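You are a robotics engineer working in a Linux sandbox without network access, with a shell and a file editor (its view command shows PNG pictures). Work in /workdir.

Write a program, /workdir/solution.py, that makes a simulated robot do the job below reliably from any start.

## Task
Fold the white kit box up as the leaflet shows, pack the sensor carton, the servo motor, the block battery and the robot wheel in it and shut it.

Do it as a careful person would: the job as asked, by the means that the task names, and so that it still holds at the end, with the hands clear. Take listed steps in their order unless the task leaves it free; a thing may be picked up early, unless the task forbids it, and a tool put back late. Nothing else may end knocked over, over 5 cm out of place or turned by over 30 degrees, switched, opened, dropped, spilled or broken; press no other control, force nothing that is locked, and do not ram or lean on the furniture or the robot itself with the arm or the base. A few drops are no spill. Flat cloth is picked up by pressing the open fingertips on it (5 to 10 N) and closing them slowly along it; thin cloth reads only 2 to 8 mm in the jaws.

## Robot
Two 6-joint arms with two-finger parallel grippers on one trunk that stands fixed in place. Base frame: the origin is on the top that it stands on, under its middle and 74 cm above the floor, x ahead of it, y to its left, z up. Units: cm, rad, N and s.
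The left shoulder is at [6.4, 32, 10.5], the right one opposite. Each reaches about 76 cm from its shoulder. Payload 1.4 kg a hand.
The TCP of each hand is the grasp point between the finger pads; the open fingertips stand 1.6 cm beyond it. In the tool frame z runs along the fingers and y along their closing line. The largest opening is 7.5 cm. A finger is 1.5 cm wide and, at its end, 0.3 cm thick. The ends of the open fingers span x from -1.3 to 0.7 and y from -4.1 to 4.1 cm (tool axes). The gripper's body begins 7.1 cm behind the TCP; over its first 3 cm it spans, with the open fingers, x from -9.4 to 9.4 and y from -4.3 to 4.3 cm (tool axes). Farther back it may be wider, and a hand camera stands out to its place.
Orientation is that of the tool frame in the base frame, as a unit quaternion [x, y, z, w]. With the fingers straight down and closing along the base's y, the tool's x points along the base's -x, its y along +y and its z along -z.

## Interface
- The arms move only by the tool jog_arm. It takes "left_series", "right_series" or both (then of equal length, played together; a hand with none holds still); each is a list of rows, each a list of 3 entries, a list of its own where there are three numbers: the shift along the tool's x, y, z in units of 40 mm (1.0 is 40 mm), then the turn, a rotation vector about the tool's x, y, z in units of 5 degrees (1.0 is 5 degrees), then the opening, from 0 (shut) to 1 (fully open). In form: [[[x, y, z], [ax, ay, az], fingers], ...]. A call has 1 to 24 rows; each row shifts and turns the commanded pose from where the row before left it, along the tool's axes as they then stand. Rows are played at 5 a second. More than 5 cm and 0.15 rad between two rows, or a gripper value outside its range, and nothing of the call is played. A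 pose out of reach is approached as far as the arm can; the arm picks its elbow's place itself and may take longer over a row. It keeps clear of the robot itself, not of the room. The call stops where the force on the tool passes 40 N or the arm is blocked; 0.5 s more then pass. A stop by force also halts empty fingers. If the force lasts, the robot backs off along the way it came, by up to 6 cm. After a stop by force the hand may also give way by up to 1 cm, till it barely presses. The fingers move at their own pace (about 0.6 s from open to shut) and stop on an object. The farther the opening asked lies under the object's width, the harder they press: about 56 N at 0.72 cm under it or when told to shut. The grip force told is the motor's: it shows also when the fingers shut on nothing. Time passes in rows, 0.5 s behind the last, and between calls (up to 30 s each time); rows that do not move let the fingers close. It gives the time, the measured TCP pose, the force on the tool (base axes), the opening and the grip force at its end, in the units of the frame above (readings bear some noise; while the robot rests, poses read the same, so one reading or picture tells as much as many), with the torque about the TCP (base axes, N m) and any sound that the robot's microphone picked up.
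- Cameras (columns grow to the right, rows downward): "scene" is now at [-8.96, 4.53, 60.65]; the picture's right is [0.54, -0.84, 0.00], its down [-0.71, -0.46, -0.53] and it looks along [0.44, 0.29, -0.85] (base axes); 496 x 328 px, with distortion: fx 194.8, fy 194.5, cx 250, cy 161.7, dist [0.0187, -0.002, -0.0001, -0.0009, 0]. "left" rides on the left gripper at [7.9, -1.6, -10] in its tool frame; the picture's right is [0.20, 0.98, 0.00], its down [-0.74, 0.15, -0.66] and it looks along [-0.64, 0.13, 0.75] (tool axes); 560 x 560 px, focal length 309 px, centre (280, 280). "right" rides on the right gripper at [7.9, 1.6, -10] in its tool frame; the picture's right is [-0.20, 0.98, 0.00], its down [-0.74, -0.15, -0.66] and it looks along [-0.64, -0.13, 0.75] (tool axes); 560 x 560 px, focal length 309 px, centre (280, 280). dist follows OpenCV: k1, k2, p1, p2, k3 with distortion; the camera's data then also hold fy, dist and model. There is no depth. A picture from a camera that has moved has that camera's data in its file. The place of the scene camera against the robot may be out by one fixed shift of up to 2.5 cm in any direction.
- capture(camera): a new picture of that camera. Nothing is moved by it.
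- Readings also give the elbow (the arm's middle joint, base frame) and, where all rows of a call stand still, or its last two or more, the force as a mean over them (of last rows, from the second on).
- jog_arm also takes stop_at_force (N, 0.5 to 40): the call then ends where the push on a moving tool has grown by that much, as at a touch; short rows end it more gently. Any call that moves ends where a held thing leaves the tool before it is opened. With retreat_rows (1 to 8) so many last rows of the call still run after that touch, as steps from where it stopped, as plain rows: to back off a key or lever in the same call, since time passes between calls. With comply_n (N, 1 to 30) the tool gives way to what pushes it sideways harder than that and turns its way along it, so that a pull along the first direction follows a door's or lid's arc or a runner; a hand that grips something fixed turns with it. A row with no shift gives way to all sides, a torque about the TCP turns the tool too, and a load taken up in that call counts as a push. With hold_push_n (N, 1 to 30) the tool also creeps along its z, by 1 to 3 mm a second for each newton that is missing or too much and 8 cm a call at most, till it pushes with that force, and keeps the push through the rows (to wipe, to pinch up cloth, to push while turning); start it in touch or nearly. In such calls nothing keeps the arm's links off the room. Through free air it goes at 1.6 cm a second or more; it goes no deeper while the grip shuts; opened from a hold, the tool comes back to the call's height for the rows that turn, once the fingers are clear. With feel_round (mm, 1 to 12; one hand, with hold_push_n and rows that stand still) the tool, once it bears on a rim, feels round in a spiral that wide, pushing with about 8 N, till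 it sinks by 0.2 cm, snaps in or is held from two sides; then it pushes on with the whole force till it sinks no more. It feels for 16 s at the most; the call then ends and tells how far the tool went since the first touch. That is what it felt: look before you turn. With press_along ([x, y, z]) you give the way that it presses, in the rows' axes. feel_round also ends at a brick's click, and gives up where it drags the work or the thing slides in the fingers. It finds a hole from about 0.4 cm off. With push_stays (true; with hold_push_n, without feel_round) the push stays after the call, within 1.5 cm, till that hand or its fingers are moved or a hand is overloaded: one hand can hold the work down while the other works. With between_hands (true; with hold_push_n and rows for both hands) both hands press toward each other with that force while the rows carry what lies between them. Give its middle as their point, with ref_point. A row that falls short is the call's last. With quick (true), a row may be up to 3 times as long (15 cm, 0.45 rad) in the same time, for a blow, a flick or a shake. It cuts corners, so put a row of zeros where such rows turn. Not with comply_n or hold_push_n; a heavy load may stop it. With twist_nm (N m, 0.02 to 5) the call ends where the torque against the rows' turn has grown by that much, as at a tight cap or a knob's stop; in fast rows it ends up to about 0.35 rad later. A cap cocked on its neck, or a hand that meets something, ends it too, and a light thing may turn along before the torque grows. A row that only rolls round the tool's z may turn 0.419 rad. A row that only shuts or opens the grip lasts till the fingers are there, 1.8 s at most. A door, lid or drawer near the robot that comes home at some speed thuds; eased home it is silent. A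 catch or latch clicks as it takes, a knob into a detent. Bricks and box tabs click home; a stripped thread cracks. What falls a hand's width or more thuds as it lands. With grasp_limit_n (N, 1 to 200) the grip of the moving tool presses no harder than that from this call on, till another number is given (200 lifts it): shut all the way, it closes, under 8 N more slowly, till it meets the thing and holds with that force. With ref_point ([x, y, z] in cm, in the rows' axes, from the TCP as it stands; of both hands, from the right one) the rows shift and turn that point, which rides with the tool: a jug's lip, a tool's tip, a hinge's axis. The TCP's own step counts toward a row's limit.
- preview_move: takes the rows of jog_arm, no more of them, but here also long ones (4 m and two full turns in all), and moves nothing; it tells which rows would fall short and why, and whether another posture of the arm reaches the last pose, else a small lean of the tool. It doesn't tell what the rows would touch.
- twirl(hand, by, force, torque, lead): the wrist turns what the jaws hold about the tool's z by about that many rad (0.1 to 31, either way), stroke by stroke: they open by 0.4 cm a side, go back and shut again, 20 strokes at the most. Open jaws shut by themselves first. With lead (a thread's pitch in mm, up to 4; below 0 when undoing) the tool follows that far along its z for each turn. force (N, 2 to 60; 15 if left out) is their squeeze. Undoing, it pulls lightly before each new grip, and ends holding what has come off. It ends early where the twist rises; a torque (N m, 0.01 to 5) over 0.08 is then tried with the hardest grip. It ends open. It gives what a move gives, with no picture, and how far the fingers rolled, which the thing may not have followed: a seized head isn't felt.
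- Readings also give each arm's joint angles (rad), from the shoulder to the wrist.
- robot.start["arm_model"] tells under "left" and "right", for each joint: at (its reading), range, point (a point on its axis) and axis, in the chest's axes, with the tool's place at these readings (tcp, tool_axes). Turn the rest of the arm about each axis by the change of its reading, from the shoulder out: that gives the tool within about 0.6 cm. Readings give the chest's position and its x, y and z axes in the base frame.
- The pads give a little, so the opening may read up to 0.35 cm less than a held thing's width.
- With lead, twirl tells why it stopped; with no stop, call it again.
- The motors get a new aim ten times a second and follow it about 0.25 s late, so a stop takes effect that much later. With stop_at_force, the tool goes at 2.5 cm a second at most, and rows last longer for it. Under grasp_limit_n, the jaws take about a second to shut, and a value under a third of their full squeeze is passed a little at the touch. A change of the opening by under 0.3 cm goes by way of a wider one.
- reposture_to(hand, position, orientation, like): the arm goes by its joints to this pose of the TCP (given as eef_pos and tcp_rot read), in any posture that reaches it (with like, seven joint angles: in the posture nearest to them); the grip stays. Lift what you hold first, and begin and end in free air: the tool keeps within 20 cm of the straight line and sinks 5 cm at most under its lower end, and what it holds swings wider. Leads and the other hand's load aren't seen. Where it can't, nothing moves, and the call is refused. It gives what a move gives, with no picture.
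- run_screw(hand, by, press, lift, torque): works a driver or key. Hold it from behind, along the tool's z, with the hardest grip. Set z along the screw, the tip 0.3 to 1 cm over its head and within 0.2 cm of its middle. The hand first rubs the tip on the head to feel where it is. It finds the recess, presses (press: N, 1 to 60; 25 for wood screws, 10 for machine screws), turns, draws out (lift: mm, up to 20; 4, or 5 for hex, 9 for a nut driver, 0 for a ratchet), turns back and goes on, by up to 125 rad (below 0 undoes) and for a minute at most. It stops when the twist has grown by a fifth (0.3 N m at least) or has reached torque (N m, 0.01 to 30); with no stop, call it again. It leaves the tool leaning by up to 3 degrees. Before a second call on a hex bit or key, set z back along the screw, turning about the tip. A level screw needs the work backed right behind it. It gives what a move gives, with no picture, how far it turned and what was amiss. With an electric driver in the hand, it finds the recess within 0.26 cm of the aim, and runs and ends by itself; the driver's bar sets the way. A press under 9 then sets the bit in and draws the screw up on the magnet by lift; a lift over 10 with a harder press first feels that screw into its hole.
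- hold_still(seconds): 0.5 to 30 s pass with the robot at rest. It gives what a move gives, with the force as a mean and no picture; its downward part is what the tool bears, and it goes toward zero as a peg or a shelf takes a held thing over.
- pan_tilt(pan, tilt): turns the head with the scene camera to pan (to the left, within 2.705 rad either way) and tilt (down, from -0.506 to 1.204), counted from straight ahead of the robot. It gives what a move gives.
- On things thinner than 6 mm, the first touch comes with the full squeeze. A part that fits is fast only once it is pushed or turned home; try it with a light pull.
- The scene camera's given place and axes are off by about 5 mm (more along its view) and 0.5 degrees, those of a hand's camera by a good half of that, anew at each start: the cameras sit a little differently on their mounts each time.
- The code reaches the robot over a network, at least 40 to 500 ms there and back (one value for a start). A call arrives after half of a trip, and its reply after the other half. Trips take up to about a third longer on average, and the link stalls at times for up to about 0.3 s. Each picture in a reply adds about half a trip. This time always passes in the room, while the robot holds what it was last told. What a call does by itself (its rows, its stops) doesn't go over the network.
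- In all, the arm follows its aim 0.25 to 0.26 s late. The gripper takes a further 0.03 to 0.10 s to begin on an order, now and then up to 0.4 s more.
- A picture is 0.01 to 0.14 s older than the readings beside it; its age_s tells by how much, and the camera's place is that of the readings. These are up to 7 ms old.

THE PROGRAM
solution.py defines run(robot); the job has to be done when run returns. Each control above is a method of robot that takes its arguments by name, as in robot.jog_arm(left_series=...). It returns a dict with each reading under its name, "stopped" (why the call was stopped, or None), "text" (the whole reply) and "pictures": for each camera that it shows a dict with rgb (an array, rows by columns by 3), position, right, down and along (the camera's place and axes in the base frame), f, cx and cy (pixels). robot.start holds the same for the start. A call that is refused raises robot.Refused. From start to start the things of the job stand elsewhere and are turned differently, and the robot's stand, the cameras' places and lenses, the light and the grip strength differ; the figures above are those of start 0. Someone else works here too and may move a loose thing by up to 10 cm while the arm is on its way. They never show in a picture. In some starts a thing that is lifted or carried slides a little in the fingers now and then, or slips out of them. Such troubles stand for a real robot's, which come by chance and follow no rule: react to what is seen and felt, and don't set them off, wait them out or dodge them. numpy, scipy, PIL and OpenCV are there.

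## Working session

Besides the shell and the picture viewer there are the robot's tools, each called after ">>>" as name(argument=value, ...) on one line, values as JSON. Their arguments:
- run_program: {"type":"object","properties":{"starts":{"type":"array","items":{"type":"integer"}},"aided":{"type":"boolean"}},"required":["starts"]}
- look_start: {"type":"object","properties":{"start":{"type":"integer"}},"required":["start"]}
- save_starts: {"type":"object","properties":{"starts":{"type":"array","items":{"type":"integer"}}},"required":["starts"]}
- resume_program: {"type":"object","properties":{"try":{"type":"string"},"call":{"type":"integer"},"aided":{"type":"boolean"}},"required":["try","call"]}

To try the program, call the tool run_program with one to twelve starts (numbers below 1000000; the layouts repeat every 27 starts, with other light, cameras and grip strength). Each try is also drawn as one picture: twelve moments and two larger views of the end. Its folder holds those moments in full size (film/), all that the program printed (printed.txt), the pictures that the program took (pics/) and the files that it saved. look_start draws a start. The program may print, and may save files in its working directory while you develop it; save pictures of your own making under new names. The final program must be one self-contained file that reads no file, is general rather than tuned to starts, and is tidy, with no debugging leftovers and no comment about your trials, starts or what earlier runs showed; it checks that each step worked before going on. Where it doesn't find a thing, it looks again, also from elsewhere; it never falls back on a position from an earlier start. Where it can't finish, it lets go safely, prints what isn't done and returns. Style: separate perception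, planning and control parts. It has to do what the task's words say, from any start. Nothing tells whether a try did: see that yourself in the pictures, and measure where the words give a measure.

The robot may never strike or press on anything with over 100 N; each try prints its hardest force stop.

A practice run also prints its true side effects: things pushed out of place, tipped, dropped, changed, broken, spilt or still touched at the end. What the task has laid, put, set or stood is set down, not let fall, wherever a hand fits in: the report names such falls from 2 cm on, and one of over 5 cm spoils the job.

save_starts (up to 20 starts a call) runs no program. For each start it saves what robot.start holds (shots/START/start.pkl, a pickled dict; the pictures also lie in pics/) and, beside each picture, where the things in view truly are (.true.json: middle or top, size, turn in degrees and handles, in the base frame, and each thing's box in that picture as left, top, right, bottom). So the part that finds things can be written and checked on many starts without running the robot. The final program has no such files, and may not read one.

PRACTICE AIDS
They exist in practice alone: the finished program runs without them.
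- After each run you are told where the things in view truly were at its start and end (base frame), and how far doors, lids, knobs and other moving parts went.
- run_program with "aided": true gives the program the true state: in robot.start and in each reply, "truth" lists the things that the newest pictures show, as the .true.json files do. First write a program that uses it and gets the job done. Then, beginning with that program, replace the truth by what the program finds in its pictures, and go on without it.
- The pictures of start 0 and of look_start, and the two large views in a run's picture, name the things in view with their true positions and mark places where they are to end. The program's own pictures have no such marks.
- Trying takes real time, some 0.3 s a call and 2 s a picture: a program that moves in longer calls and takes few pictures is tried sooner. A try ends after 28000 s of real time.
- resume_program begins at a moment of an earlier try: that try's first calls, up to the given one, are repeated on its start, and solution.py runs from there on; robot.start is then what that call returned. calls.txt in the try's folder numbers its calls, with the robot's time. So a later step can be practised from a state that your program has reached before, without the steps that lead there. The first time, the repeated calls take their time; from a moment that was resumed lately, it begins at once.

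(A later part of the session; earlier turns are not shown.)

```bash
cd /workdir; cat exp/e1.py; cat tools/rect.py; cat tools/lib.py; cat src/d_control.py
```

```text
def main(c):
    h='right'
    D=frame((0,0,-1),(0,1,0))
    c.jmove(h,(30,-20,10),D); c.show(h)
    for i in range(8):
        c.move(h,c.cmd[h][0]+[0,0,-0.15]); c.show(h)
    for i in range(6):
        c.move(h,c.cmd[h][0]+[0,0,0.3]); c.show(h)
    for i in range(6):
        c.move(h,c.cmd[h][0]+[0,0.2,0]); c.show(h)
    for i in range(6):
        c.move(h,c.cmd[h][0]+[0.2,0,0]); c.show(h)
    # finger views
    for z,y in [((0,1,-1),(1,0,0))]:
        pass
    p,R=look_pose('left',np.array([30,12,16.]),(30,-8,12),(0,0,-1),raise_deg=22)
    print(p,R,ik('left',p,R))
    c.jmove('left',p,R); c.show('left')
    for a in (-90,-45,0,45,90,135):
        for g in (1,0):
            R=rz(np.radians(a))@D
            p=np.array([30,-8,8.])
            print(a,ik(h,p,R)[1])
            if ik(h,p,R)[1]>0:
                c.jmove(h,p,R,g); c.move(h); c.show(h); c.cap('left')
    c.cap('right'); c.cap('scene')
exec(open('/workdir/tools/logs.py').read())
sys.path.insert(0,"/workdir/tools"); from mont import mont
def loadd(d): return pickle.load(open(f'/workdir/runs/{d}/log.pkl','rb'))
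def proj(pic,P):
    C=np.c_[pic['right'],pic['down'],pic['along']]; X=(P-pic['position'])@C
    x=X[...,0]/X[...,2]; y=X[...,1]/X[...,2]
    if pic.get('dist') is not None:
        k1,k2,p1,p2,k3=pic['dist']; r2=x*x+y*y; k=1+k1*r2+k2*r2**2+k3*r2**3
        x,y=x*k+2*p1*x*y+p2*(r2+2*x*x), y*k+p1*(r2+2*y*y)+2*p2*x*y
    return np.stack([pic['f']*x+pic['cx'],pic.get('fy',pic['f'])*y+pic['cy']],-1), X[...,2]
def rect(pic,o,B,S=20,z=0.3,U=(-30,19),V=(-15,15)):
    u,v=np.meshgrid(np.arange(U[0],U[1],1/S),np.arange(V[1],V[0],-1/S))
    P=o+np.stack([u,v,u*0+z],-1)@B.T
    m,d=proj(pic,P); m[d<1]=-1
    return cv2.remap(pic['rgb'],m.astype(np.float32),None,cv2.INTER_CUBIC)[...,::-1].copy()
def tbox(r):
    for t in r['truth']:
        if t['name']=='white kit box': return np.array([*t['centre'][:2],0.]),rz(np.radians(t['yaw']-90))
import os; os.environ["OMP_NUM_THREADS"]=os.environ["OPENBLAS_NUM_THREADS"]="1"
import glob,pickle
_src=''.join(open(f).read() for f in sorted(glob.glob('/workdir/src/[a-e]_*.py'))+['/workdir/dev/harness.py']); open('/tmp/libsrc.py','w').write(_src)
exec(compile(_src,'/tmp/libsrc.py','exec'))
def load(run):
    d=glob.glob('/workdir/runs/%s'%run)[0]; return pickle.load(open(d+'/log.pkl','rb')),pickle.load(open(d+'/states.pkl','rb'))
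def estimate_at(states,call):
    E=Estimate(); c=[l for l in states['looks'] if l[0]>=call] or states['looks'][-1:]; vars(E).update(pickle.loads(c[0][2])); return E
def show(log,states,calls):
    for i in calls:
        n,k,r=log[i]
        if 'time' not in r: print(i,n,k); continue
        E=estimate_at(states,i); o=''
        for h in HANDS:
            if h+'_series' not in k and n=='jog_arm' and not r['stopped']: continue
            q=inverse(h,np.array(r[h+'_eef_pos']),Rotation.from_quat(r[h+'_tcp_rot']).as_matrix())[0]; p,R=E.true_pose(h,q)
            o+=' %s n%d tip%s F%s w%.2f g%.0f'%(h[0],len(k.get(h+'_series',[])),((p+R@fingertip(0,0)-E.origin)@E.heading).round(2),(np.array(r[h+'_ft_force'])@E.heading).round(0),r[h+'_gripper_width'],r[h+'_gripper_force'])
        print(i,n[:3],'t%.1f'%r['time'],o,r.get('heard') or '',(r['stopped'] or '')[:200])


# ======================================================================================================
# Control
# ======================================================================================================

class Blocked(Exception):
    pass


class Arms:
    """Drives both arms to true poses, making up for the give and the friction of their joints."""

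    def __init__(self, robot, estimate):
        self.robot, self.estimate, self.reading, self.clicks = robot, estimate, robot.start, 0
        self.aim, self.carrying = {hand: self.joints(hand) for hand in HANDS}, {}
        self.goal, self.trail = dict(self.aim), {hand: [q] for hand, q in self.aim.items()}
        self.lead = {hand: np.zeros(6) for hand in HANDS}
        self.opening = {hand: min(self.width(hand), FULL_OPENING) for hand in HANDS}

    def read_pose(self, hand):
        return np.array(self.reading[hand + '_eef_pos']), Rotation.from_quat(self.reading[hand + '_tcp_rot']).as_matrix()

    def joints(self, hand):
        return inverse(hand, *self.read_pose(hand))[0]

    def width(self, hand):
        return float(self.reading[hand + '_gripper_width'])

    def pose(self, hand):
        return self.estimate.true_pose(hand, self.joints(hand))

    def push(self, hand, at):
        """The force that the hand exerts at a place, give or take the joints' friction."""
        J = jacobian(hand, self.joints(hand), at)[:3] / 100
        weights = 1 / (JOINT_LAG * JOINT_STIFFNESS)
        torques = (self.aim[hand] - self.joints(hand)) * JOINT_STIFFNESS
        return np.linalg.lstsq(J.T * weights[:, None], torques * weights, rcond=None)[0]

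    def lag_and_give(self, hand, stop):
        """How far the hand is short of a stop, and how far the stop's force deflects it."""
        (p, R), J = self.pose(hand), jacobian(hand, self.joints(hand), stop.place)[:3]
        return stop.place - p - R @ stop.point, J @ (J.T @ stop.force / 100 / JOINT_STIFFNESS)

    def aims_for(self, hand, stops):
        aims = []
        for stop in stops:
            q = within_limits(hand, self.estimate.joints_for(hand, stop.tcp, stop.axes))
            self.lead[hand] = np.clip(self.lead[hand] + 3 * (q - self.goal[hand]), -JOINT_LAG, JOINT_LAG)
            self.goal[hand] = q
            self.trail[hand].append(q)
            load = jacobian(hand, q, stop.place)[:3].T @ stop.force / 100
            aims.append((q + self.lead[hand] + load / JOINT_STIFFNESS, stop.opening))
        return aims

    def follow(self, paths, grip_limit=None):
        """Plays a path of stops, five a second, for one hand or for both together."""
        self.play({hand: self.aims_for(hand, stops) for hand, stops in paths.items()}, grip_limit)

    def travel(self, hand, waypoints, opening):
        """Goes through free air by way of these joint angles."""
        self.lead[hand] = np.clip(3 * (waypoints[-1] - ([self.goal[hand]] + waypoints)[-2]), -JOINT_LAG, JOINT_LAG)
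        self.goal[hand], self.trail[hand] = waypoints[-1], [self.goal[hand], *waypoints]
        self.play({hand: [(q, opening) for q in waypoints[:-1] + [waypoints[-1] + self.lead[hand]]]})

    def retrace(self, hand):
        """Goes back along the way that the arm has come since it was last in free air."""
        trail = self.trail[hand]
        way = trail[np.linalg.norm(np.array(trail) - self.joints(hand), axis=1).argmin()::-1]
        self.travel(hand, way[:-2] + way[-2:][:1], self.opening[hand])

    def settle(self, hand, tolerance=0.12):
        """Works off what the joints' friction has left between the hand and its last stop."""
        for _ in range(3):
            error = self.goal[hand] - self.joints(hand)
            each = jacobian(hand, self.goal[hand], forward(hand, self.goal[hand])[0])[:3] * error
            if np.linalg.norm(each.sum(1)) < tolerance:
                return
            pulling = self.aim[hand] - self.joints(hand)
            lead = np.where(pulling * error > 0, np.clip(pulling, -1.5 * JOINT_LAG, 1.5 * JOINT_LAG), 0)
            lead = np.sign(error) * np.maximum(abs(lead), JOINT_LAG)
            self.lead[hand] = np.where(np.linalg.norm(each, axis=0) > tolerance / 3, lead, self.aim[hand] - self.goal[hand])
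            self.play({hand: [(self.goal[hand] + self.lead[hand], self.opening[hand])]})

    def rows_for(self, hand, aims):
        poses = [forward(hand, q) for q in [self.aim[hand]] + [q for q, _ in aims]]
        return [[((b - a) @ R / 4).tolist(), (to_rotvec(R.T @ S) / np.radians(5)).tolist(), float(np.clip(opening / FULL_OPENING, 0, 1))]
                for (a, R), (b, S), (_, opening) in zip(poses, poses[1:], aims)]

    def play(self, aims, grip_limit=None):
        count = max(map(len, aims.values()))
        last, fine = dict(self.aim), {hand: [] for hand in aims}
        for i in range(count):
            step = {hand: path[min(i, len(path) - 1)] for hand, path in aims.items()}
            step = {hand: (within_limits(hand, q), opening) for hand, (q, opening) in step.items()}
            n = max(rows_needed(hand, last[hand], q) for hand, (q, _) in step.items())
            for hand, (q, opening) in step.items():
                fine[hand] += [(last[hand] + (q - last[hand]) * (k + 1) / n, opening) for k in range(n)]
                last[hand] = q
        for i in range(0, max(map(len, fine.values())), 24):
            part = {hand: path[i:i + 24] for hand, path in fine.items()}
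            options = {hand + '_series': self.rows_for(hand, path) for hand, path in part.items()}
            if grip_limit is not None:
                options['grasp_limit_n'] = grip_limit
            try:
                self.reading = self.robot.jog_arm(**options)
            except self.robot.Refused as refusal:
                self.goal.update({hand: self.joints(hand) for hand in part})
                raise Blocked(str(refusal)) from refusal
            self.clicks += str(self.reading.get('heard')).count('click')
            stopped, short = self.reading['stopped'], re.search(r'out of reach.*?row (\d+).*?short by ([\d.]+) cm and ([\d.]+) rad', self.reading['text'])
            for hand, path in part.items():
                self.aim[hand], self.opening[hand] = self.got_to(hand, path, *map(float, short.groups())) if short else path[-1]
            held = {hand: [(self.aim[hand], self.opening[hand])] for hand in HANDS}
            if stopped:
                self.aim = {hand: self.joints(hand) for hand in HANDS}
            slipped = re.search(r'row (\d+).*left the tool', stopped or '')
            if slipped and not self.carrying:
                return self.play({**held, **{hand: path[i + int(slipped[1]) - 1:] for hand, path in fine.items()}})
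            if slipped:
                self.carrying.clear()
            if stopped or short:
                self.goal.update({hand: self.joints(hand) for hand in (HANDS if stopped else part)})
                raise Blocked(stopped or 'the arm does not reach there')

    def got_to(self, hand, path, row, distance, angle):
        """The aim and the opening that are left when a call ends at a row that falls short by so much."""
        before, (q, opening) = ([self.aim[hand]] + [q for q, _ in path])[int(row) - 1], path[int(row) - 1]
        (a, R), (b, S) = forward(hand, before), forward(hand, q)
        missing = (distance + 15 * angle) / (np.linalg.norm(b - a) + 15 * np.linalg.norm(to_rotvec(R.T @ S)) + 1e-6)
        return q + min(missing, 1) * (before - q), opening

    def wait(self, seconds):
        self.reading = self.robot.hold_still(seconds=seconds)
        self.clicks += str(self.reading.get('heard')).count('click')


def rows_needed(hand, a, b):
    for n in itertools.count(1):
        p, R = forward(hand, np.linspace(a, b, n + 1))
        cosines = (np.einsum('nij,nij->n', R[1:], R[:-1]) - 1) / 2
        if np.linalg.norm(np.diff(p, axis=0), axis=1).max() < 4.5 and cosines.min() > np.cos(0.145):
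            return n
```

```bash
cd /workdir; tail -30 runs/003_start11/solution.py; cat runs/003_start11/printed.txt | head -20; ls shots/11/pics; python3 -c "
import json
for t in json.load(open('shots/11/pics/'+[f for f in __import__('os').listdir('shots/11/pics') if 'scene.true' in f][0])): print(t)
" | cut -c1-420
```

```text
from scipy.spatial.transform import Rotation as Rot
def pose(r,h): return np.array(r[h+'_eef_pos']), Rot.from_quat(r[h+'_tcp_rot']).as_matrix()
def look_pose(hand,cam,target,up):
    s=1 if hand=='right' else -1
    Ct=np.array([[-0.2*s,0.98,0],[-0.74,-0.15*s,-0.66],[-0.64,-0.13*s,0.75]]).T
    a=np.array(target,float)-cam; a/=np.linalg.norm(a)
    d=-np.array(up,float); d-=a*(d@a); d/=np.linalg.norm(d)
    R=np.c_[np.cross(d,a),d,a]@Ct.T
    R=Rot.from_matrix(R).as_matrix()
    return np.array(cam)-R@np.array([7.9,1.6*s,-10]),R
def run(robot):
    r=robot.start
    print([k for k in dir(robot) if not k.startswith('_')])
    p,R=pose(r,'right')
    r=robot.jog_arm(right_series=[[[0,0,-0.5],[0,0,0],1]]*4)
    print(r['text']); print(r.keys(), r['pictures'].keys())
    r=robot.jog_arm(right_series=[[[0,0,0],[0,0,0],1]]*2)
    print(r['text'])
    r=robot.jog_arm(right_series=[[[0,0,0],[0,0,0],1]]*2)
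    print(r['text'])
    r=robot.preview_move(right_series=[[[0,0,-20],[0,0,0],1]])
    print(r)
    for cam,tg in [((27,-22,24),(50,-20,19)),((32,-28,20),(50,-27,17)),((32,-14,20),(50,-10,17))]:
        p,R=look_pose('right',np.array(cam),tg,(0,0,-1))
        print(p,R)
        try:
            r=robot.reposture_to(hand='right',position=list(p),orientation=list(Rot.from_matrix(R).as_quat()))
            print(r['text'])
            r=robot.capture(camera='right')
        except robot.Refused as e: print('refused',e)
['Refused', 'start']
time: 1.1
left_eef_pos: [39.88, 29.46, 11.6]
left_tcp_rot: [0.0, 1.0, -0.006, -0.002]
left_ft_force: [0.0, -0.1, 0.1]
left_wrist_torque: [0.05, 0.03, 0.0]
left_gripper_width: 7.5
left_gripper_force: 0.1
left_joint angles: [0.009, 0.436, 0.0, 1.326, 1.381, 1.559, 0.01]
left_elbow: [19.04, 29.81, 34.34]
right_eef_pos: [39.9, -29.47, 14.92]
right_tcp_rot: [0.001, 1.0, 0.004, -0.003]
right_ft_force: [-4.1, -0.3, -1.8]
right_wrist_torque: [-0.01, -0.04, 0.02]
right_gripper_width: 7.48
right_gripper_force: 0.0
right_joint angles: [0.01, 0.459, 0.0, 1.162, 1.527, 1.562, 0.012]
right_elbow: [19.73, -29.7, 34.13]
right hand out of reach, approached as far as the arm can: row 2 (row 2: joint 4 at its end (1 is at the shoulder); short by 1.5 cm and 0.0 rad)
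right joints allow a turn about the tool's z of: [2.094, -2.094]
000_left.json
000_left.png
000_left.true.json
000_right.json
000_right.png
000_right.true.json
000_scene.json
000_scene.png
000_scene.true.json
time_s
things
```

```bash
cd /workdir; python3 -c "
import json
for t in json.load(open('shots/11/pics/000_scene.true.json'))['things']: print(t)
" | cut -c1-520; cp runs/003_start11/solution.py solution.py
```

```text
{'name': 'white kit box', 'centre': [20.4, -8.3, 0.2], 'size': [16.3, 13.3, 0.3], 'yaw': -25.0, 'tilt': 0, 'foot_top_z': [0.0, 0.3], 'box': [186, 154, 233, 207]}
{'name': 'sensor carton', 'centre': [14.7, -60.8, 1.3], 'size': [5.4, 3.6, 1.8], 'yaw': -174.0, 'tilt': 0, 'foot_top_z': [0.4, 2.2], 'box': [344, 111, 365, 129]}
{'name': 'white kit box inside', 'top': [20.4, -8.1, 0.3], 'size': [13.6, 9.6], 'yaw': -25.0}
{'name': 'servo motor', 'centre': [14.4, -52.1, 1.4], 'size': [5.4, 4.1, 2.0], 'yaw': 177.0, 'tilt': 0, 'foot_top_z': [0.4, 2.4], 'box': [326, 123, 344, 139]}
{'name': 'block battery', 'centre': [23.3, -51.8, 1.3], 'size': [4.6, 2.6, 1.7], 'yaw': -172.0, 'tilt': 0, 'foot_top_z': [0.4, 2.1], 'box': [310, 106, 326, 120]}
{'name': 'robot wheel', 'centre': [23.5, -60.4, 1.3], 'size': [4.8, 4.8, 1.8], 'yaw': -178.0, 'tilt': 0, 'foot_top_z': [0.4, 2.2], 'box': [329, 97, 344, 110]}
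{'name': 'kit box leaflet', 'centre': [52.6, -17.5, 13.3], 'size': [42.0, 19.3, 26.5], 'yaw': -83.0, 'tilt': 0, 'foot_top_z': [0.0, 26.5], 'box': [85, 1, 255, 144]}
{'name': 'white kit box right front ear', 'centre': [26.0, -21.1, 0.2], 'handles': [[24.6, -23.0, 0.2]], 'moves': 'turns', 'axis': [-0.91, 0.42, 0.0], 'pivot': [27.3, -18.5, 0.2], 'now': -0.0, 'shut_open': [90.0, 0.0], 'box': [228, 141, 248, 153]}
{'name': 'white kit box lid flap', 'centre': [31.2, 14.9, 0.2], 'handles': [[31.7, 16.0, 0.2]], 'moves': 'turns', 'axis': [0.91, -0.42, 0.0], 'pivot': [30.4, 13.1, 0.2], 'now': 0.0, 'shut_open': [90.0, 0.0], 'box': [111, 164, 132, 209]}
{'name': 'white kit box right side', 'centre': [29.9, -12.7, 0.2], 'moves': 'turns', 'axis': [-0.42, -0.91, 0.0], 'pivot': [27.7, -11.7, 0.2], 'now': -0.0, 'shut_open': [90.0, 0.0], 'box': [189, 141, 230, 157]}
{'name': 'white kit box lid', 'centre': [27.8, 7.6, 0.2], 'moves': 'turns', 'axis': [0.91, -0.42, 0.0], 'pivot': [25.2, 2.0, 0.2], 'now': -0.0, 'shut_open': [90.0, 0.0], 'box': [124, 159, 173, 212]}
{'name': 'white kit box right lid wing', 'centre': [36.5, 3.9, 0.2], 'handles': [[38.1, 4.3, 0.2]], 'moves': 'turns', 'axis': [-0.42, -0.91, 0.0], 'pivot': [34.8, 4.3, 0.2], 'now': 0.0, 'shut_open': [90.0, 0.0], 'box': [136, 149, 171, 162]}
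{'name': 'white kit box right back ear', 'centre': [33.7, -4.6, 0.2], 'handles': [[34.1, -2.6, 0.2]], 'moves': 'turns', 'axis': [0.91, -0.42, 0.0], 'pivot': [32.6, -7.0, 0.2], 'now': 0.0, 'shut_open': [90.0, 0.0], 'box': [172, 145, 190, 158]}
{'name': 'white kit box wall top', 'centre': [15.4, -18.9, 0.2], 'moves': 'turns', 'axis': [-0.91, 0.42, 0.0], 'pivot': [15.5, -18.6, 0.2], 'now': -0.0, 'shut_open': [90.0, 0.0], 'box': [245, 153, 252, 200]}
{'name': 'white kit box front wall', 'centre': [16.5, -16.5, 0.2], 'moves': 'turns', 'axis': [-0.91, 0.42, 0.0], 'pivot': [17.5, -14.3, 0.2], 'now': -0.0, 'shut_open': [90.0, 0.0], 'box': [230, 152, 250, 203]}
{'name': 'white kit box left lid wing', 'centre': [19.3, 11.9, 0.2], 'handles': [[18.6, 13.4, 0.2]], 'moves': 'turns', 'axis': [0.42, 0.91, 0.0], 'pivot': [20.8, 10.9, 0.2], 'now': 0.0, 'shut_open': [90.0, 0.0], 'box': [126, 206, 167, 224]}
```

>>> run_program(starts=[11], aided=true)

```text
start 11: the program ran to its end; ended at 8 s after 10 calls; force stops 0; side effects: none; picture: runs/047_start11/film.png
truly, at the start (base frame, cm): white kit box middle [20.4, -8.3, 0.2], turned -25.0 degrees; sensor carton middle [14.7, -60.8, 1.3], turned -174.0 degrees; white kit box inside top [20.4, -8.1, 0.3], turned -25.0 degrees; servo motor middle [14.4, -52.1, 1.4], turned 177.0 degrees; block battery middle [23.3, -51.8, 1.3], turned -172.0 degrees; robot wheel middle [23.5, -60.4, 1.3], turned -178.0 degrees; kit box leaflet middle [52.6, -17.5, 13.3], turned -83.0 degrees; white kit box right front ear middle [26.0, -21.1, 0.2], turned to -0.0 degrees (shut 90.0, open 0.0); white kit box lid flap middle [31.2, 14.9, 0.2], turned to 0.0 degrees (shut 90.0, open 0.0); white kit box right side middle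 [29.9, -12.7, 0.2], turned to -0.0 degrees (shut 90.0, open 0.0); white kit box lid middle [27.8, 7.6, 0.2], turned to -0.0 degrees (shut 90.0, open 0.0); white kit box right lid wing middle [36.5, 3.9, 0.2], turned to 0.0 degrees (shut 90.0, open 0.0); white kit box right back ear middle [33.7, -4.6, 0.2], turned to 0.0 degrees (shut 90.0, open 0.0); white kit box wall top middle [15.4, -18.9, 0.2], turned to -0.0 degrees (shut 90.0, open 0.0); white kit box front wall middle [16.5, -16.5, 0.2], turned to -0.0 degrees (shut 90.0, open 0.0); white kit box left lid wing middle [19.3, 11.9, 0.2], turned to 0.0 degrees (shut 90.0, open 0.0)
truly, at the end (base frame, cm): white kit box middle [20.4, -8.3, 0.2], turned -25.0 degrees; sensor carton middle [14.7, -60.8, 1.3], turned -174.0 degrees; white kit box inside top [20.4, -8.1, 0.3], turned -25.0 degrees; servo motor middle [14.4, -52.1, 1.4], turned 177.0 degrees; block battery middle [23.3, -51.8, 1.3], turned -172.0 degrees; robot wheel middle [23.5, -60.4, 1.3], turned -178.0 degrees; kit box leaflet middle [52.6, -17.5, 13.3], turned -83.0 degrees; white kit box lid flap middle [31.2, 14.9, 0.2], turned to 0.0 degrees (shut 90.0, open 0.0); white kit box right back ear middle [33.7, -4.6, 0.2], turned to 0.0 degrees (shut 90.0, open 0.0); white kit box right side middle [29.9, -12.7, 0.2], turned to -0.0 degrees (shut 90.0, open 0.0); white kit box right lid wing middle [36.5, 3.9, 0.2], turned to 0.0 degrees (shut 90.0, open 0.0); white kit box right front ear middle [26.0, -21.1, 0.2], turned to -0.0 degrees (shut 90.0, open 0.0); white kit box lid middle [27.8, 7.6, 0.2], turned to -0.0 degrees (shut 90.0, open 0.0); white kit box back wall middle [24.2, -0.1, 0.2], turned to -0.0 degrees (shut 90.0, open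 0.0); white kit box left lid wing middle [19.3, 11.9, 0.2], turned to 0.0 degrees (shut 90.0, open 0.0); white kit box front wall middle [16.5, -16.5, 0.2], turned to -0.0 degrees (shut 90.0, open 0.0)
truly, parts that move: white kit box right front ear turns from 90 (shut) to 0 (open) degrees: -0 at the start, -0 to -0 on the way, -0 at the end; white kit box lid flap turns from 90 (shut) to 0 (open) degrees: 0 at the start, 0 to 0 on the way, 0 at the end; white kit box right side turns from 90 (shut) to 0 (open) degrees: -0 at the start, -0 to -0 on the way, -0 at the end; white kit box lid turns from 90 (shut) to 0 (open) degrees: -0 at the start, -0 to -0 on the way, -0 at the end; white kit box right lid wing turns from 90 (shut) to 0 (open) degrees: 0 at the start, 0 to 0 on the way, 0 at the end; white kit box right back ear turns from 90 (shut) to 0 (open) degrees: 0 at the start, 0 to 0 on the way, 0 at the end; white kit box wall top turns from 90 (shut) to 0 (open) degrees: -0 at the start, -0 to -0 on the way, -0 at the end; white kit box front wall turns from 90 (shut) to 0 (open) degrees: -0 at the start, -0 to -0 on the way, -0 at the end
006, -0.002]
left_ft_force: [0.0, 0.2, 0.1]
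left_wrist_torque: [0.0, -0.03, 0.01]
left_gripper_width: 7.5
left_gripper_force: 0.0
left_joint angles: [0.009, 0.436, 0.0, 1.326, 1.381, 1.559, 0.01]
left_elbow: [19.04, 29.81, 34.34]
right_eef_pos: [39.45, -20.9, 20.87]
right_tcp_rot: [-0.132, 0.941, -0.016, 0.311]
right_ft_force: [2.8, 2.5, 3.6]
right_wrist_torque: [-0.01, 0.04, -0.06]
right_gripper_width: 7.48
right_gripper_force: 0.1
right_joint angles: [0.333, -0.084, 0.0, 1.655, 0.951, 1.716, 0.009]
right_elbow: [5.76, -29.92, 36.8]
chest position: [-0.01, 0.01, 10.49]
chest axes: [[1.0, -0.0001, 0.0], [0.0001, 1.0, 0.0], [0.0, 0.0, 1.0]]
head pan, tilt: [-0.524, 1.066]
[ 44.55824552 -27.29392217  17.39963009] [[-0.74444387 -0.20815462  0.63440915]
 [-0.24106295  0.9698656   0.03534655]
 [-0.62264916 -0.12661902 -0.77218887]]
time: 6.3
left_eef_pos: [39.88, 29.42, 11.58]
left_tcp_rot: [0.0, 1.0, -0.006, -0.002]
left_ft_force: [-2.0, -0.2, -1.2]
left_wrist_torque: [-0.02, 0.01, 0.0]
left_gripper_width: 7.5
left_gripper_force: 0.0
left_joint angles: [0.01, 0.438, 0.0, 1.326, 1.381, 1.559, 0.01]
left_elbow: [19.04, 29.81, 34.34]
right_eef_pos: [44.47, -27.29, 17.8]
right_tcp_rot: [-0.116, 0.933, -0.027, 0.34]
right_ft_force: [3.1, 0.9, 3.1]
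right_wrist_torque: [0.0, 0.08, -0.1]
right_gripper_width: 7.48
right_gripper_force: 0.1
right_joint angles: [0.103, -0.023, 0.0, 1.751, 0.719, 1.606, -0.159]
right_elbow: [7.31, -29.96, 37.06]
chest position: [-0.01, 0.01, 10.49]
chest axes: [[1.0, 0.0, 0.0], [0.0, 1.0, 0.0], [0.0, 0.0, 1.0]]
head pan, tilt: [-0.524, 1.066]
[ 44.28583115 -11.26122618  17.44510845] [[-0.69319385 -0.36249412  0.62296091]
 [-0.35830463  0.92326841  0.13853967]
 [-0.62537995 -0.12717493 -0.7698873 ]]
time: 7.9
left_eef_pos: [39.88, 29.47, 11.61]
left_tcp_rot: [-0.001, 1.0, -0.006, -0.002]
left_ft_force: [0.9, -0.2, 0.8]
left_wrist_torque: [-0.02, 0.01, -0.01]
left_gripper_width: 7.5
left_gripper_force: 0.0
left_joint angles: [0.009, 0.436, 0.0, 1.326, 1.381, 1.559, 0.01]
left_elbow: [19.04, 29.81, 34.34]
right_eef_pos: [44.23, -11.26, 17.67]
right_tcp_rot: [-0.199, 0.917, 0.006, 0.345]
right_ft_force: [-3.5, -2.0, -2.0]
right_wrist_torque: [0.03, -0.02, 0.06]
right_gripper_width: 7.48
right_gripper_force: 0.1
right_joint angles: [0.525, 0.145, 0.0, 1.576, 0.738, 1.761, 0.031]
right_elbow: [11.11, -27.06, 36.9]
chest position: [-0.01, 0.01, 10.49]
chest axes: [[1.0, 0.0, 0.0], [0.0, 1.0, 0.0], [0.0, 0.0, 1.0]]
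head pan, tilt: [-0.524, 1.066]
```

```bash
cd /workdir; ./mk.sh exp/all.py; ls runs/047_start11/pics; python3 -c "
import cv2,glob,numpy as np
f=sorted(glob.glob('runs/047_start11/pics/*right.png'))[-3:]
print(f)
im=[cv2.resize(cv2.imread(x)[::-1,::-1],None,fx=2.4,fy=2.4,interpolation=cv2.INTER_CUBIC) for x in f]
for i,x in enumerate(im): cv2.imwrite('view/leaf%d.png'%i,x)
"
```

```text
000_left.json
000_left.png
000_right.json
000_right.png
000_scene.json
000_scene.png
006_right.json
006_right.png
009_right.json
009_right.png
011_right.json
011_right.png
['runs/047_start11/pics/006_right.png', 'runs/047_start11/pics/009_right.png', 'runs/047_start11/pics/011_right.png']
```

View /workdir/view/leaf0.png

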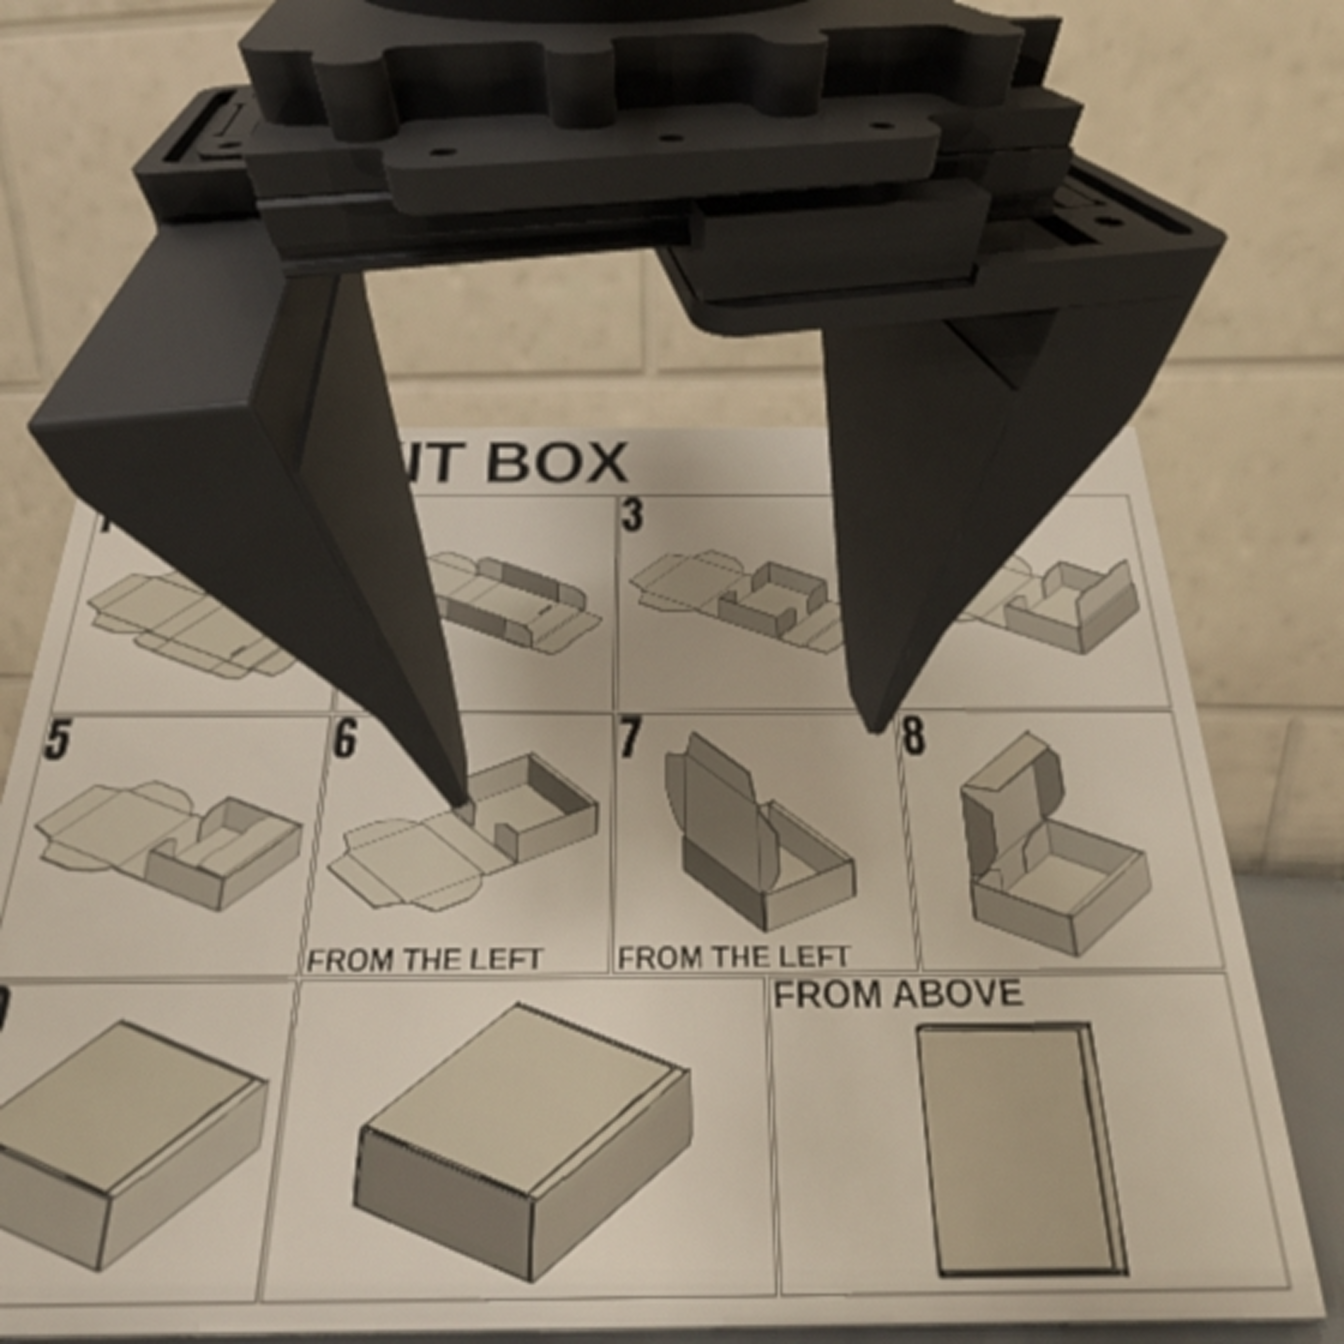

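```bash
cd /workdir; for d in runs/03[3-7]* runs/04[1-3]*; do echo "$d $(stat -c %y $d/solution.py | cut -c12-19) -> $(stat -c %y $d/states.pkl 2>/dev/null | cut -c12-19) calls $(wc -l < $d/calls.txt) $(tail -1 $d/calls.txt) $(grep -c '^RESUME = .[0-9a-f]\{20\}' $d/solution.py)"; done; cat tools/resume.py; cat last.sh; head -c 1500 runs/042_start5/out.txt runs/042_start5/printed.txt; ls runs/043*; head -c 1000 runs/043*/printed.txt;  head -c 1000 runs/043*/out.txt
```

```text
runs/033_start6 23:46:40 -> 23:48:56 calls 109 109 259.9 s jog_arm 1
runs/034_start6 23:52:11 -> 00:04:52 calls 320 320 709.9 s jog_arm 1
runs/035_start6 00:14:01 -> 00:20:13 calls 206 206 478.8 s capture 1
runs/036_start6 00:29:03 -> 00:46:07 calls 268 268 584.3 s capture 0
runs/037_start6 00:54:15 -> 01:08:33 calls 293 293 614.7 s jog_arm 1
runs/041_start10 03:10:13 -> 03:44:19 calls 629 629 1378.3 s capture 0
runs/041_start12 03:10:36 -> 03:32:58 calls 380 380 851.9 s capture 0
runs/041_start22 03:10:13 -> 03:17:41 calls 164 164 288.9 s jog_arm 0
runs/041_start23 03:10:36 -> 03:51:50 calls 769 769 1679.7 s capture 0
runs/041_start3 03:10:14 -> 03:30:34 calls 343 343 813.1 s capture 0
runs/041_start4 03:10:13 -> 03:42:00 calls 542 542 1206.1 s jog_arm 0
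runs/041_start5 03:10:36 -> 03:57:40 calls 831 831 1761.2 s jog_arm 0
runs/041_start6 03:10:36 -> 03:38:24 calls 589 589 1078.2 s jog_arm 0
runs/042_start5 04:27:19 -> 05:00:34 calls 715 715 1532.6 s jog_arm 1
runs/043_start5 05:03:15 -> 05:40:09 calls 1379 1379 2928.1 s capture 1
# usage: resume.py RUNDIR MARK[@CALL] -> patches solution.py with the state at that mark (or at a later call, replaying the rows)
import sys,pickle,glob,numpy as np
d=glob.glob(f'/workdir/runs/{sys.argv[1]}*')[0]; name,_,call=sys.argv[2].partition('@'); S=pickle.load(open(d+'/states.pkl','rb')); log=pickle.load(open(d+'/log.pkl','rb'))
total=len(open(d+'/calls.txt').read().strip().split('\n')); n=len(log)-1
k,st=S[name]
if call:
    exec(open('/workdir/src/a_geometry.py').read()); k2=int(call)-(total-n); st=pickle.loads(st); A=st['arms']
    for nm,kw,out in log[k+1:k2+1]:
        for h in HANDS:
            if h+'_series' in kw:
                p,R=forward(h,A['aim'][h])
                for s,w,o in kw[h+'_series']: p=p+R@np.array(s)*4; R=R@from_rotvec(np.radians(5)*np.array(w)); A['opening'][h]=o*7.5
                A['aim'][h]=inverse(h,p,R)[0]; A['goal'][h]=inverse(h,np.array(out[h+'_eef_pos']),Rotation.from_quat(out[h+'_tcp_rot']).as_matrix())[0]
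    later=[l for l in S['looks'] if l[0]>k2]; st['E']=pickle.loads(later[0][2]); st['holding']={}
    k,st=k2,pickle.dumps(st)
s=open('/workdir/solution.py').read().replace('RESUME = None','RESUME = %r'%st.hex(),1)
open('/workdir/solution.py','w').write(s); print('try',d.split('/')[-1],'call',total-n+k)
#!/bin/bash
n=$(ls -d runs/* | tail -1 | cut -c6-8); date +%T
for d in runs/${n}_*; do echo $d; grep -v '^\.\.\.\.' $d/printed.txt | grep -v "${G:-^  look . True}" | tail -${T:-60} | cut -c1-${W:-190}; done
==> runs/042_start5/out.txt <==
  ! left hand out of reach, approached as far as the arm can row 1 (row 1: joint 4 at its end (1 is at the shoulder); short by 1.0 cm and 0.017 rad)

==> runs/042_start5/printed.txt <==
Traceback (most recent call last):
  File "solution.py", line 2145, in run
    try: main(Dev(rec))
         ~~~~^^^^^^^^^^
  File "solution.py", line 2180, in main
    for h in HANDS: d.park(h)
                    ~~~~~~^^^
  File "solution.py", line 1746, in park
    self.go_to(hand, PARKED, self.arms.opening[hand])
    ~~~~~~~~~~^^^^^^^^^^^^^^^^^^^^^^^^^^^^^^^^^^^^^^^
  File "solution.py", line 1734, in go_to
    return self.arms.travel(hand, way, opening)
           ~~~~~~~~~~~~~~~~^^^^^^^^^^^^^^^^^^^^
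  File "solution.py", line 1579, in travel
    self.play({hand: [(q, opening) for q in waypoints[:-1] + [waypoints[-1] + self.lead[hand]]]})
    ~~~~~~~~~^^^^^^^^^^^^^^^^^^^^^^^^^^^^^^^^^^^^^^^^^^^^^^^^^^^^^^^^^^^^^^^^^^^^^^^^^^^^^^^^^^^^
  File "solution.py", line 1635, in play
    raise Blocked(stopped or f'the {short[0]} hand does not reach there')
<run_path>.Blocked: the left hand does not reach there
calls.txt
film.png
out.txt
printed.txt
solution.py
states.pkl
None [-0.1  -0.09  1.61  1.2   1.58 -0.01]
None [-0.1  -0.11  1.62  1.19  1.58  0.01]
  truth fix [-6.65  0.87 -2.32]
== Square ('side', -1) t1545 be+=88 S-=80 fe-=89 be-=88 IW=79 S+=84 fe+=89 FW=42 WT=4 box [19.8, -17.4, 0.2] -172.0 t0
ready   t1556 [1.3 r S- 1 0] 
gripped t1563 [-1.1 -8.1  2.2] F[-0. -0. -2.] w0.26 S-=90 box [19.9, -17.5, 0.2] -172.0 t0
left    t1566 [-3.3 -6.1 13.5] F[0. 1. 3.] w0.01 S-=81
== move ('side', 1) t1566 
goal [ 30.   -12.   110.01] 2.1 32 t1566 
ready   t1587 [1.3 r S- 1 0] 
gripped t1588 [-1.  -8.3  2.5] F[ 0. -0.  3.] w0.60  box [19.7, -17.6, 0.2] -171.0 t0
slid    t1596 [ 2.   2.  11.7] F[ 1. -0.  0.] w0.00  box [29.9, -12.4, 0.2] -161.0 t0
== Square ('side', 1) t1596 
ready   t1608 [1.3 r S+ 1 0] 
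gripped t1614 [-0.9  8.1  2.4] F[-0. -0.  0.] w0.21 S+=90 box [29.9, -12.3, 0.2] -161.0 t0
left    t1618 [-3.9  5.7 14.4] F[0. 0. 3.] w0.00 S+=85
== FrontRoll front wall t1618 
ready   t1634 [1.8 l 1 0 28 0] hold [-4.  0.] lean 30  box [29.9, -12.3, 0.1] -1
```

```bash
cd /workdir; for s in 99 103; do echo "=== $s"; tools/o.sh 046 $s | grep -A40 "LidShut" | head -34; done; for s in 84 86 88 99 103 95 81 97 106 98 107 105; do echo "$s $(stat -c %y runs/046_start$s/solution.py | cut -c12-19) $(stat -c %y runs/046_start$s/states.pkl | cut -c12-19) $(tail -1 runs/046_start$s/calls.txt) pics $(grep -c capture runs/046_start$s/calls.txt)"; done
```

```text
=== 99
== LidShut lid t1383 
 ! left hand out of reach row 10 (row 10: the arm would meet the robot's body; short by 1.9 cm and 0.07 rad)
BLOCKED the arm does not reach there t1432 
== move lid t1437 box [28.1, 9.3] 150.0
goal [28 2 50.] 0.6 11 t1437 
ready t1470 [1.5 l S+ 1 0] 
slid t1478 [-7.4 3.1 15 ] F[0 -1 -1.] box [27.7, 1.6] 139.0 t0 est [27.8 2.1 410.2]
== LidShut lid t1478 
holds t1499 [4.3 7.5 4.4] F[6 -8 -24.] 
ready t1508 [0.7 r 0 -4 30 0] hold [4.2 8.15] lean 43 
bent t1520 [-0.3 -6 9.7] F[1 1 -4.] LID=52 box [27.8, 1.7] 139.0
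alone t1528 [-0.4 -6 9.7] F[1 1 -4.] BW=90
lowered t1530 [1.7 -5.7 4.3] F[2 0 -4.] LID=93 box [27.8, 1.7] 140.0
pressed t1531 [1.6 -5.8 4.1] F[2 0 -12.] box [27.8, 1.8] 140.0
left t1536 [-4.6 -4 10.6] F[-0 1 0.] BW=67 LID=59 be-=89 box [28.0, 1.9] 141.0
== move front wall t1536 
goal None 0.0 59 t1536 
== move front wall t1536 
goal None 0.0 59 t1536 
== move front wall t1536 
goal None 0.0 59 t1536 
== move front wall t1536 
goal None 0.0 59 t1536 
== move front wall t1536 
goal None 0.0 59 t1536 
== move front wall t1536 
goal None 0.0 59 t1536 
Not done: shut the lid (the front wall is out of reach).
end t1731 BW=51 LID=51 box [28.1, 1.9] 142.0 t0 est [27.9 2.1 411.6]
=== 103
== LidShut lid t1505 
holds t1549 [3.6 -7.3 4.2] F[-1 2 -19.] S-=92 box [26.7, -12.7] -179.0
ready t1555 [0.2 r 135 0 30 18] hold [4.2 -8.15] lean 47 
bent t1568 [-0.2 -0.8 9.8] F[1 -1 -4.] BW=90 LID=52 box [26.2, -12.2] 177.0
alone t1573 [-0.2 -0.7 9.7] F[1 -1 -4.] 
lowered t1576 [2.4 0.3 4.6] F[2 -0 -3.] LID=92 box [25.9, -12.0] 178.0
pressed t1577 [2.2 0.6 4.3] F[3 -1 -12.] box [25.8, -12.0] 178.0
left t1582 [-8.3 8.2 13.7] F[-1 0 4.] BW=52 LID=51 be+=88 box [25.7, -12.0] 178.0
== LidShut lid t1582 
holds t1600 [3.6 -7.5 4 ] F[-0 3 -19.] box [25.2, -12.2] 178.0
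ready t1607 [1.2 r 135 0 42 18] hold [4.2 -8.15] lean 47 box [25.1, -12.2] 179.0
bent t1616 [-1 -0.7 9.8] F[3 -1 -6.] BW=81 LID=62 W+=96 box [25.1, -12.1] 178.0
alone t1622 [-1 -0.7 9.7] F[3 -1 -6.] be+=94 box [25.0, -12.1] 179.0
lowered t1624 [2.2 0.4 4.5] F[2 -1 -5.] BW=90 LID=93 S+=92 W+=93 box [24.9, -12.1] 179.0
pressed t1626 [2.2 0.6 4.3] F[3 -1 -12.] 
left t1630 [0.7 3.3 12.8] F[-2 1 3.] BW=76 LID=60 be+=89 box [24.9, -12.0] 179.0
== LidShut lid t1650 BW=52 LID=54 box [25.0, -12.0] 179.0
BLOCKED the box has moved t1656 BW=65 LID=61 be+=91 box [24.9, -6.6] 178.0
== LidShut lid t1664 BW=58 LID=59 box [24.6, -6.2] 178.0
BLOCKED the box has moved t1672 BW=64 LID=62 be+=93 box [25.3, -3.2] 177.0
== LidShut lid t1683 BW=52 LID=54 be+=90
holds t1714 [3.7 -7 4.6] F[-3 1 -20.] box [25.2, -3.4] 178.0
ready t1724 [0.9 r 135 0 42 18] hold [4.2 -8.15] lean 47 BW=53
bent t1734 [-0.1 -0.9 10.3] F[3 -1 -7.] BW=81 LID=61 W+=91 be-=101 box [24.9, -2.9] 175.0
alone t1739 [-0.2 -0.9 10.1] F[2 -1 -6.] be+=98 be-=96
lowered t1742 [2.2 0.2 4.5] F[3 -1 -5.] BW=90 LID=93 box [24.8, -2.9] 175.0
pressed t1743 [2.1 0.4 4.3] F[3 -1 -14.] 
left t1749 [-6.9 4.2 13.8] F[-0 1 3.] BW=52 LID=56 be+=89 be-=89 box [24.9, -2.8] 175.0
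== move front wall t1749 
goal None 0.0 59 t1749 
== move front wall t1749 
goal None 0.0 59 t1749 
== move front wall t1749 
goal None 0.0 59 t1749 
84 08:43:59 10:01:50 766 1852.0 s jog_arm pics 136
86 08:43:16 10:03:06 759 1957.0 s jog_arm pics 155
88 08:43:57 09:52:02 606 1732.7 s jog_arm pics 121
99 08:43:16 10:02:14 725 1730.7 s jog_arm pics 136
103 08:43:37 10:01:55 758 1950.6 s jog_arm pics 144
95 08:43:36 10:05:55 811 2172.0 s jog_arm pics 148
81 08:43:38 10:03:03 1181 2325.1 s jog_arm pics 338
97 08:43:59 10:02:36 946 2305.2 s jog_arm pics 155
106 08:43:15 09:44:57 779 1786.6 s jog_arm pics 183
98 08:43:36 09:24:12 410 1045.7 s jog_arm pics 104
107 08:43:16 09:39:38 658 1636.3 s jog_arm pics 87
105 08:43:59 08:50:44 78 170.8 s jog_arm pics 32
```

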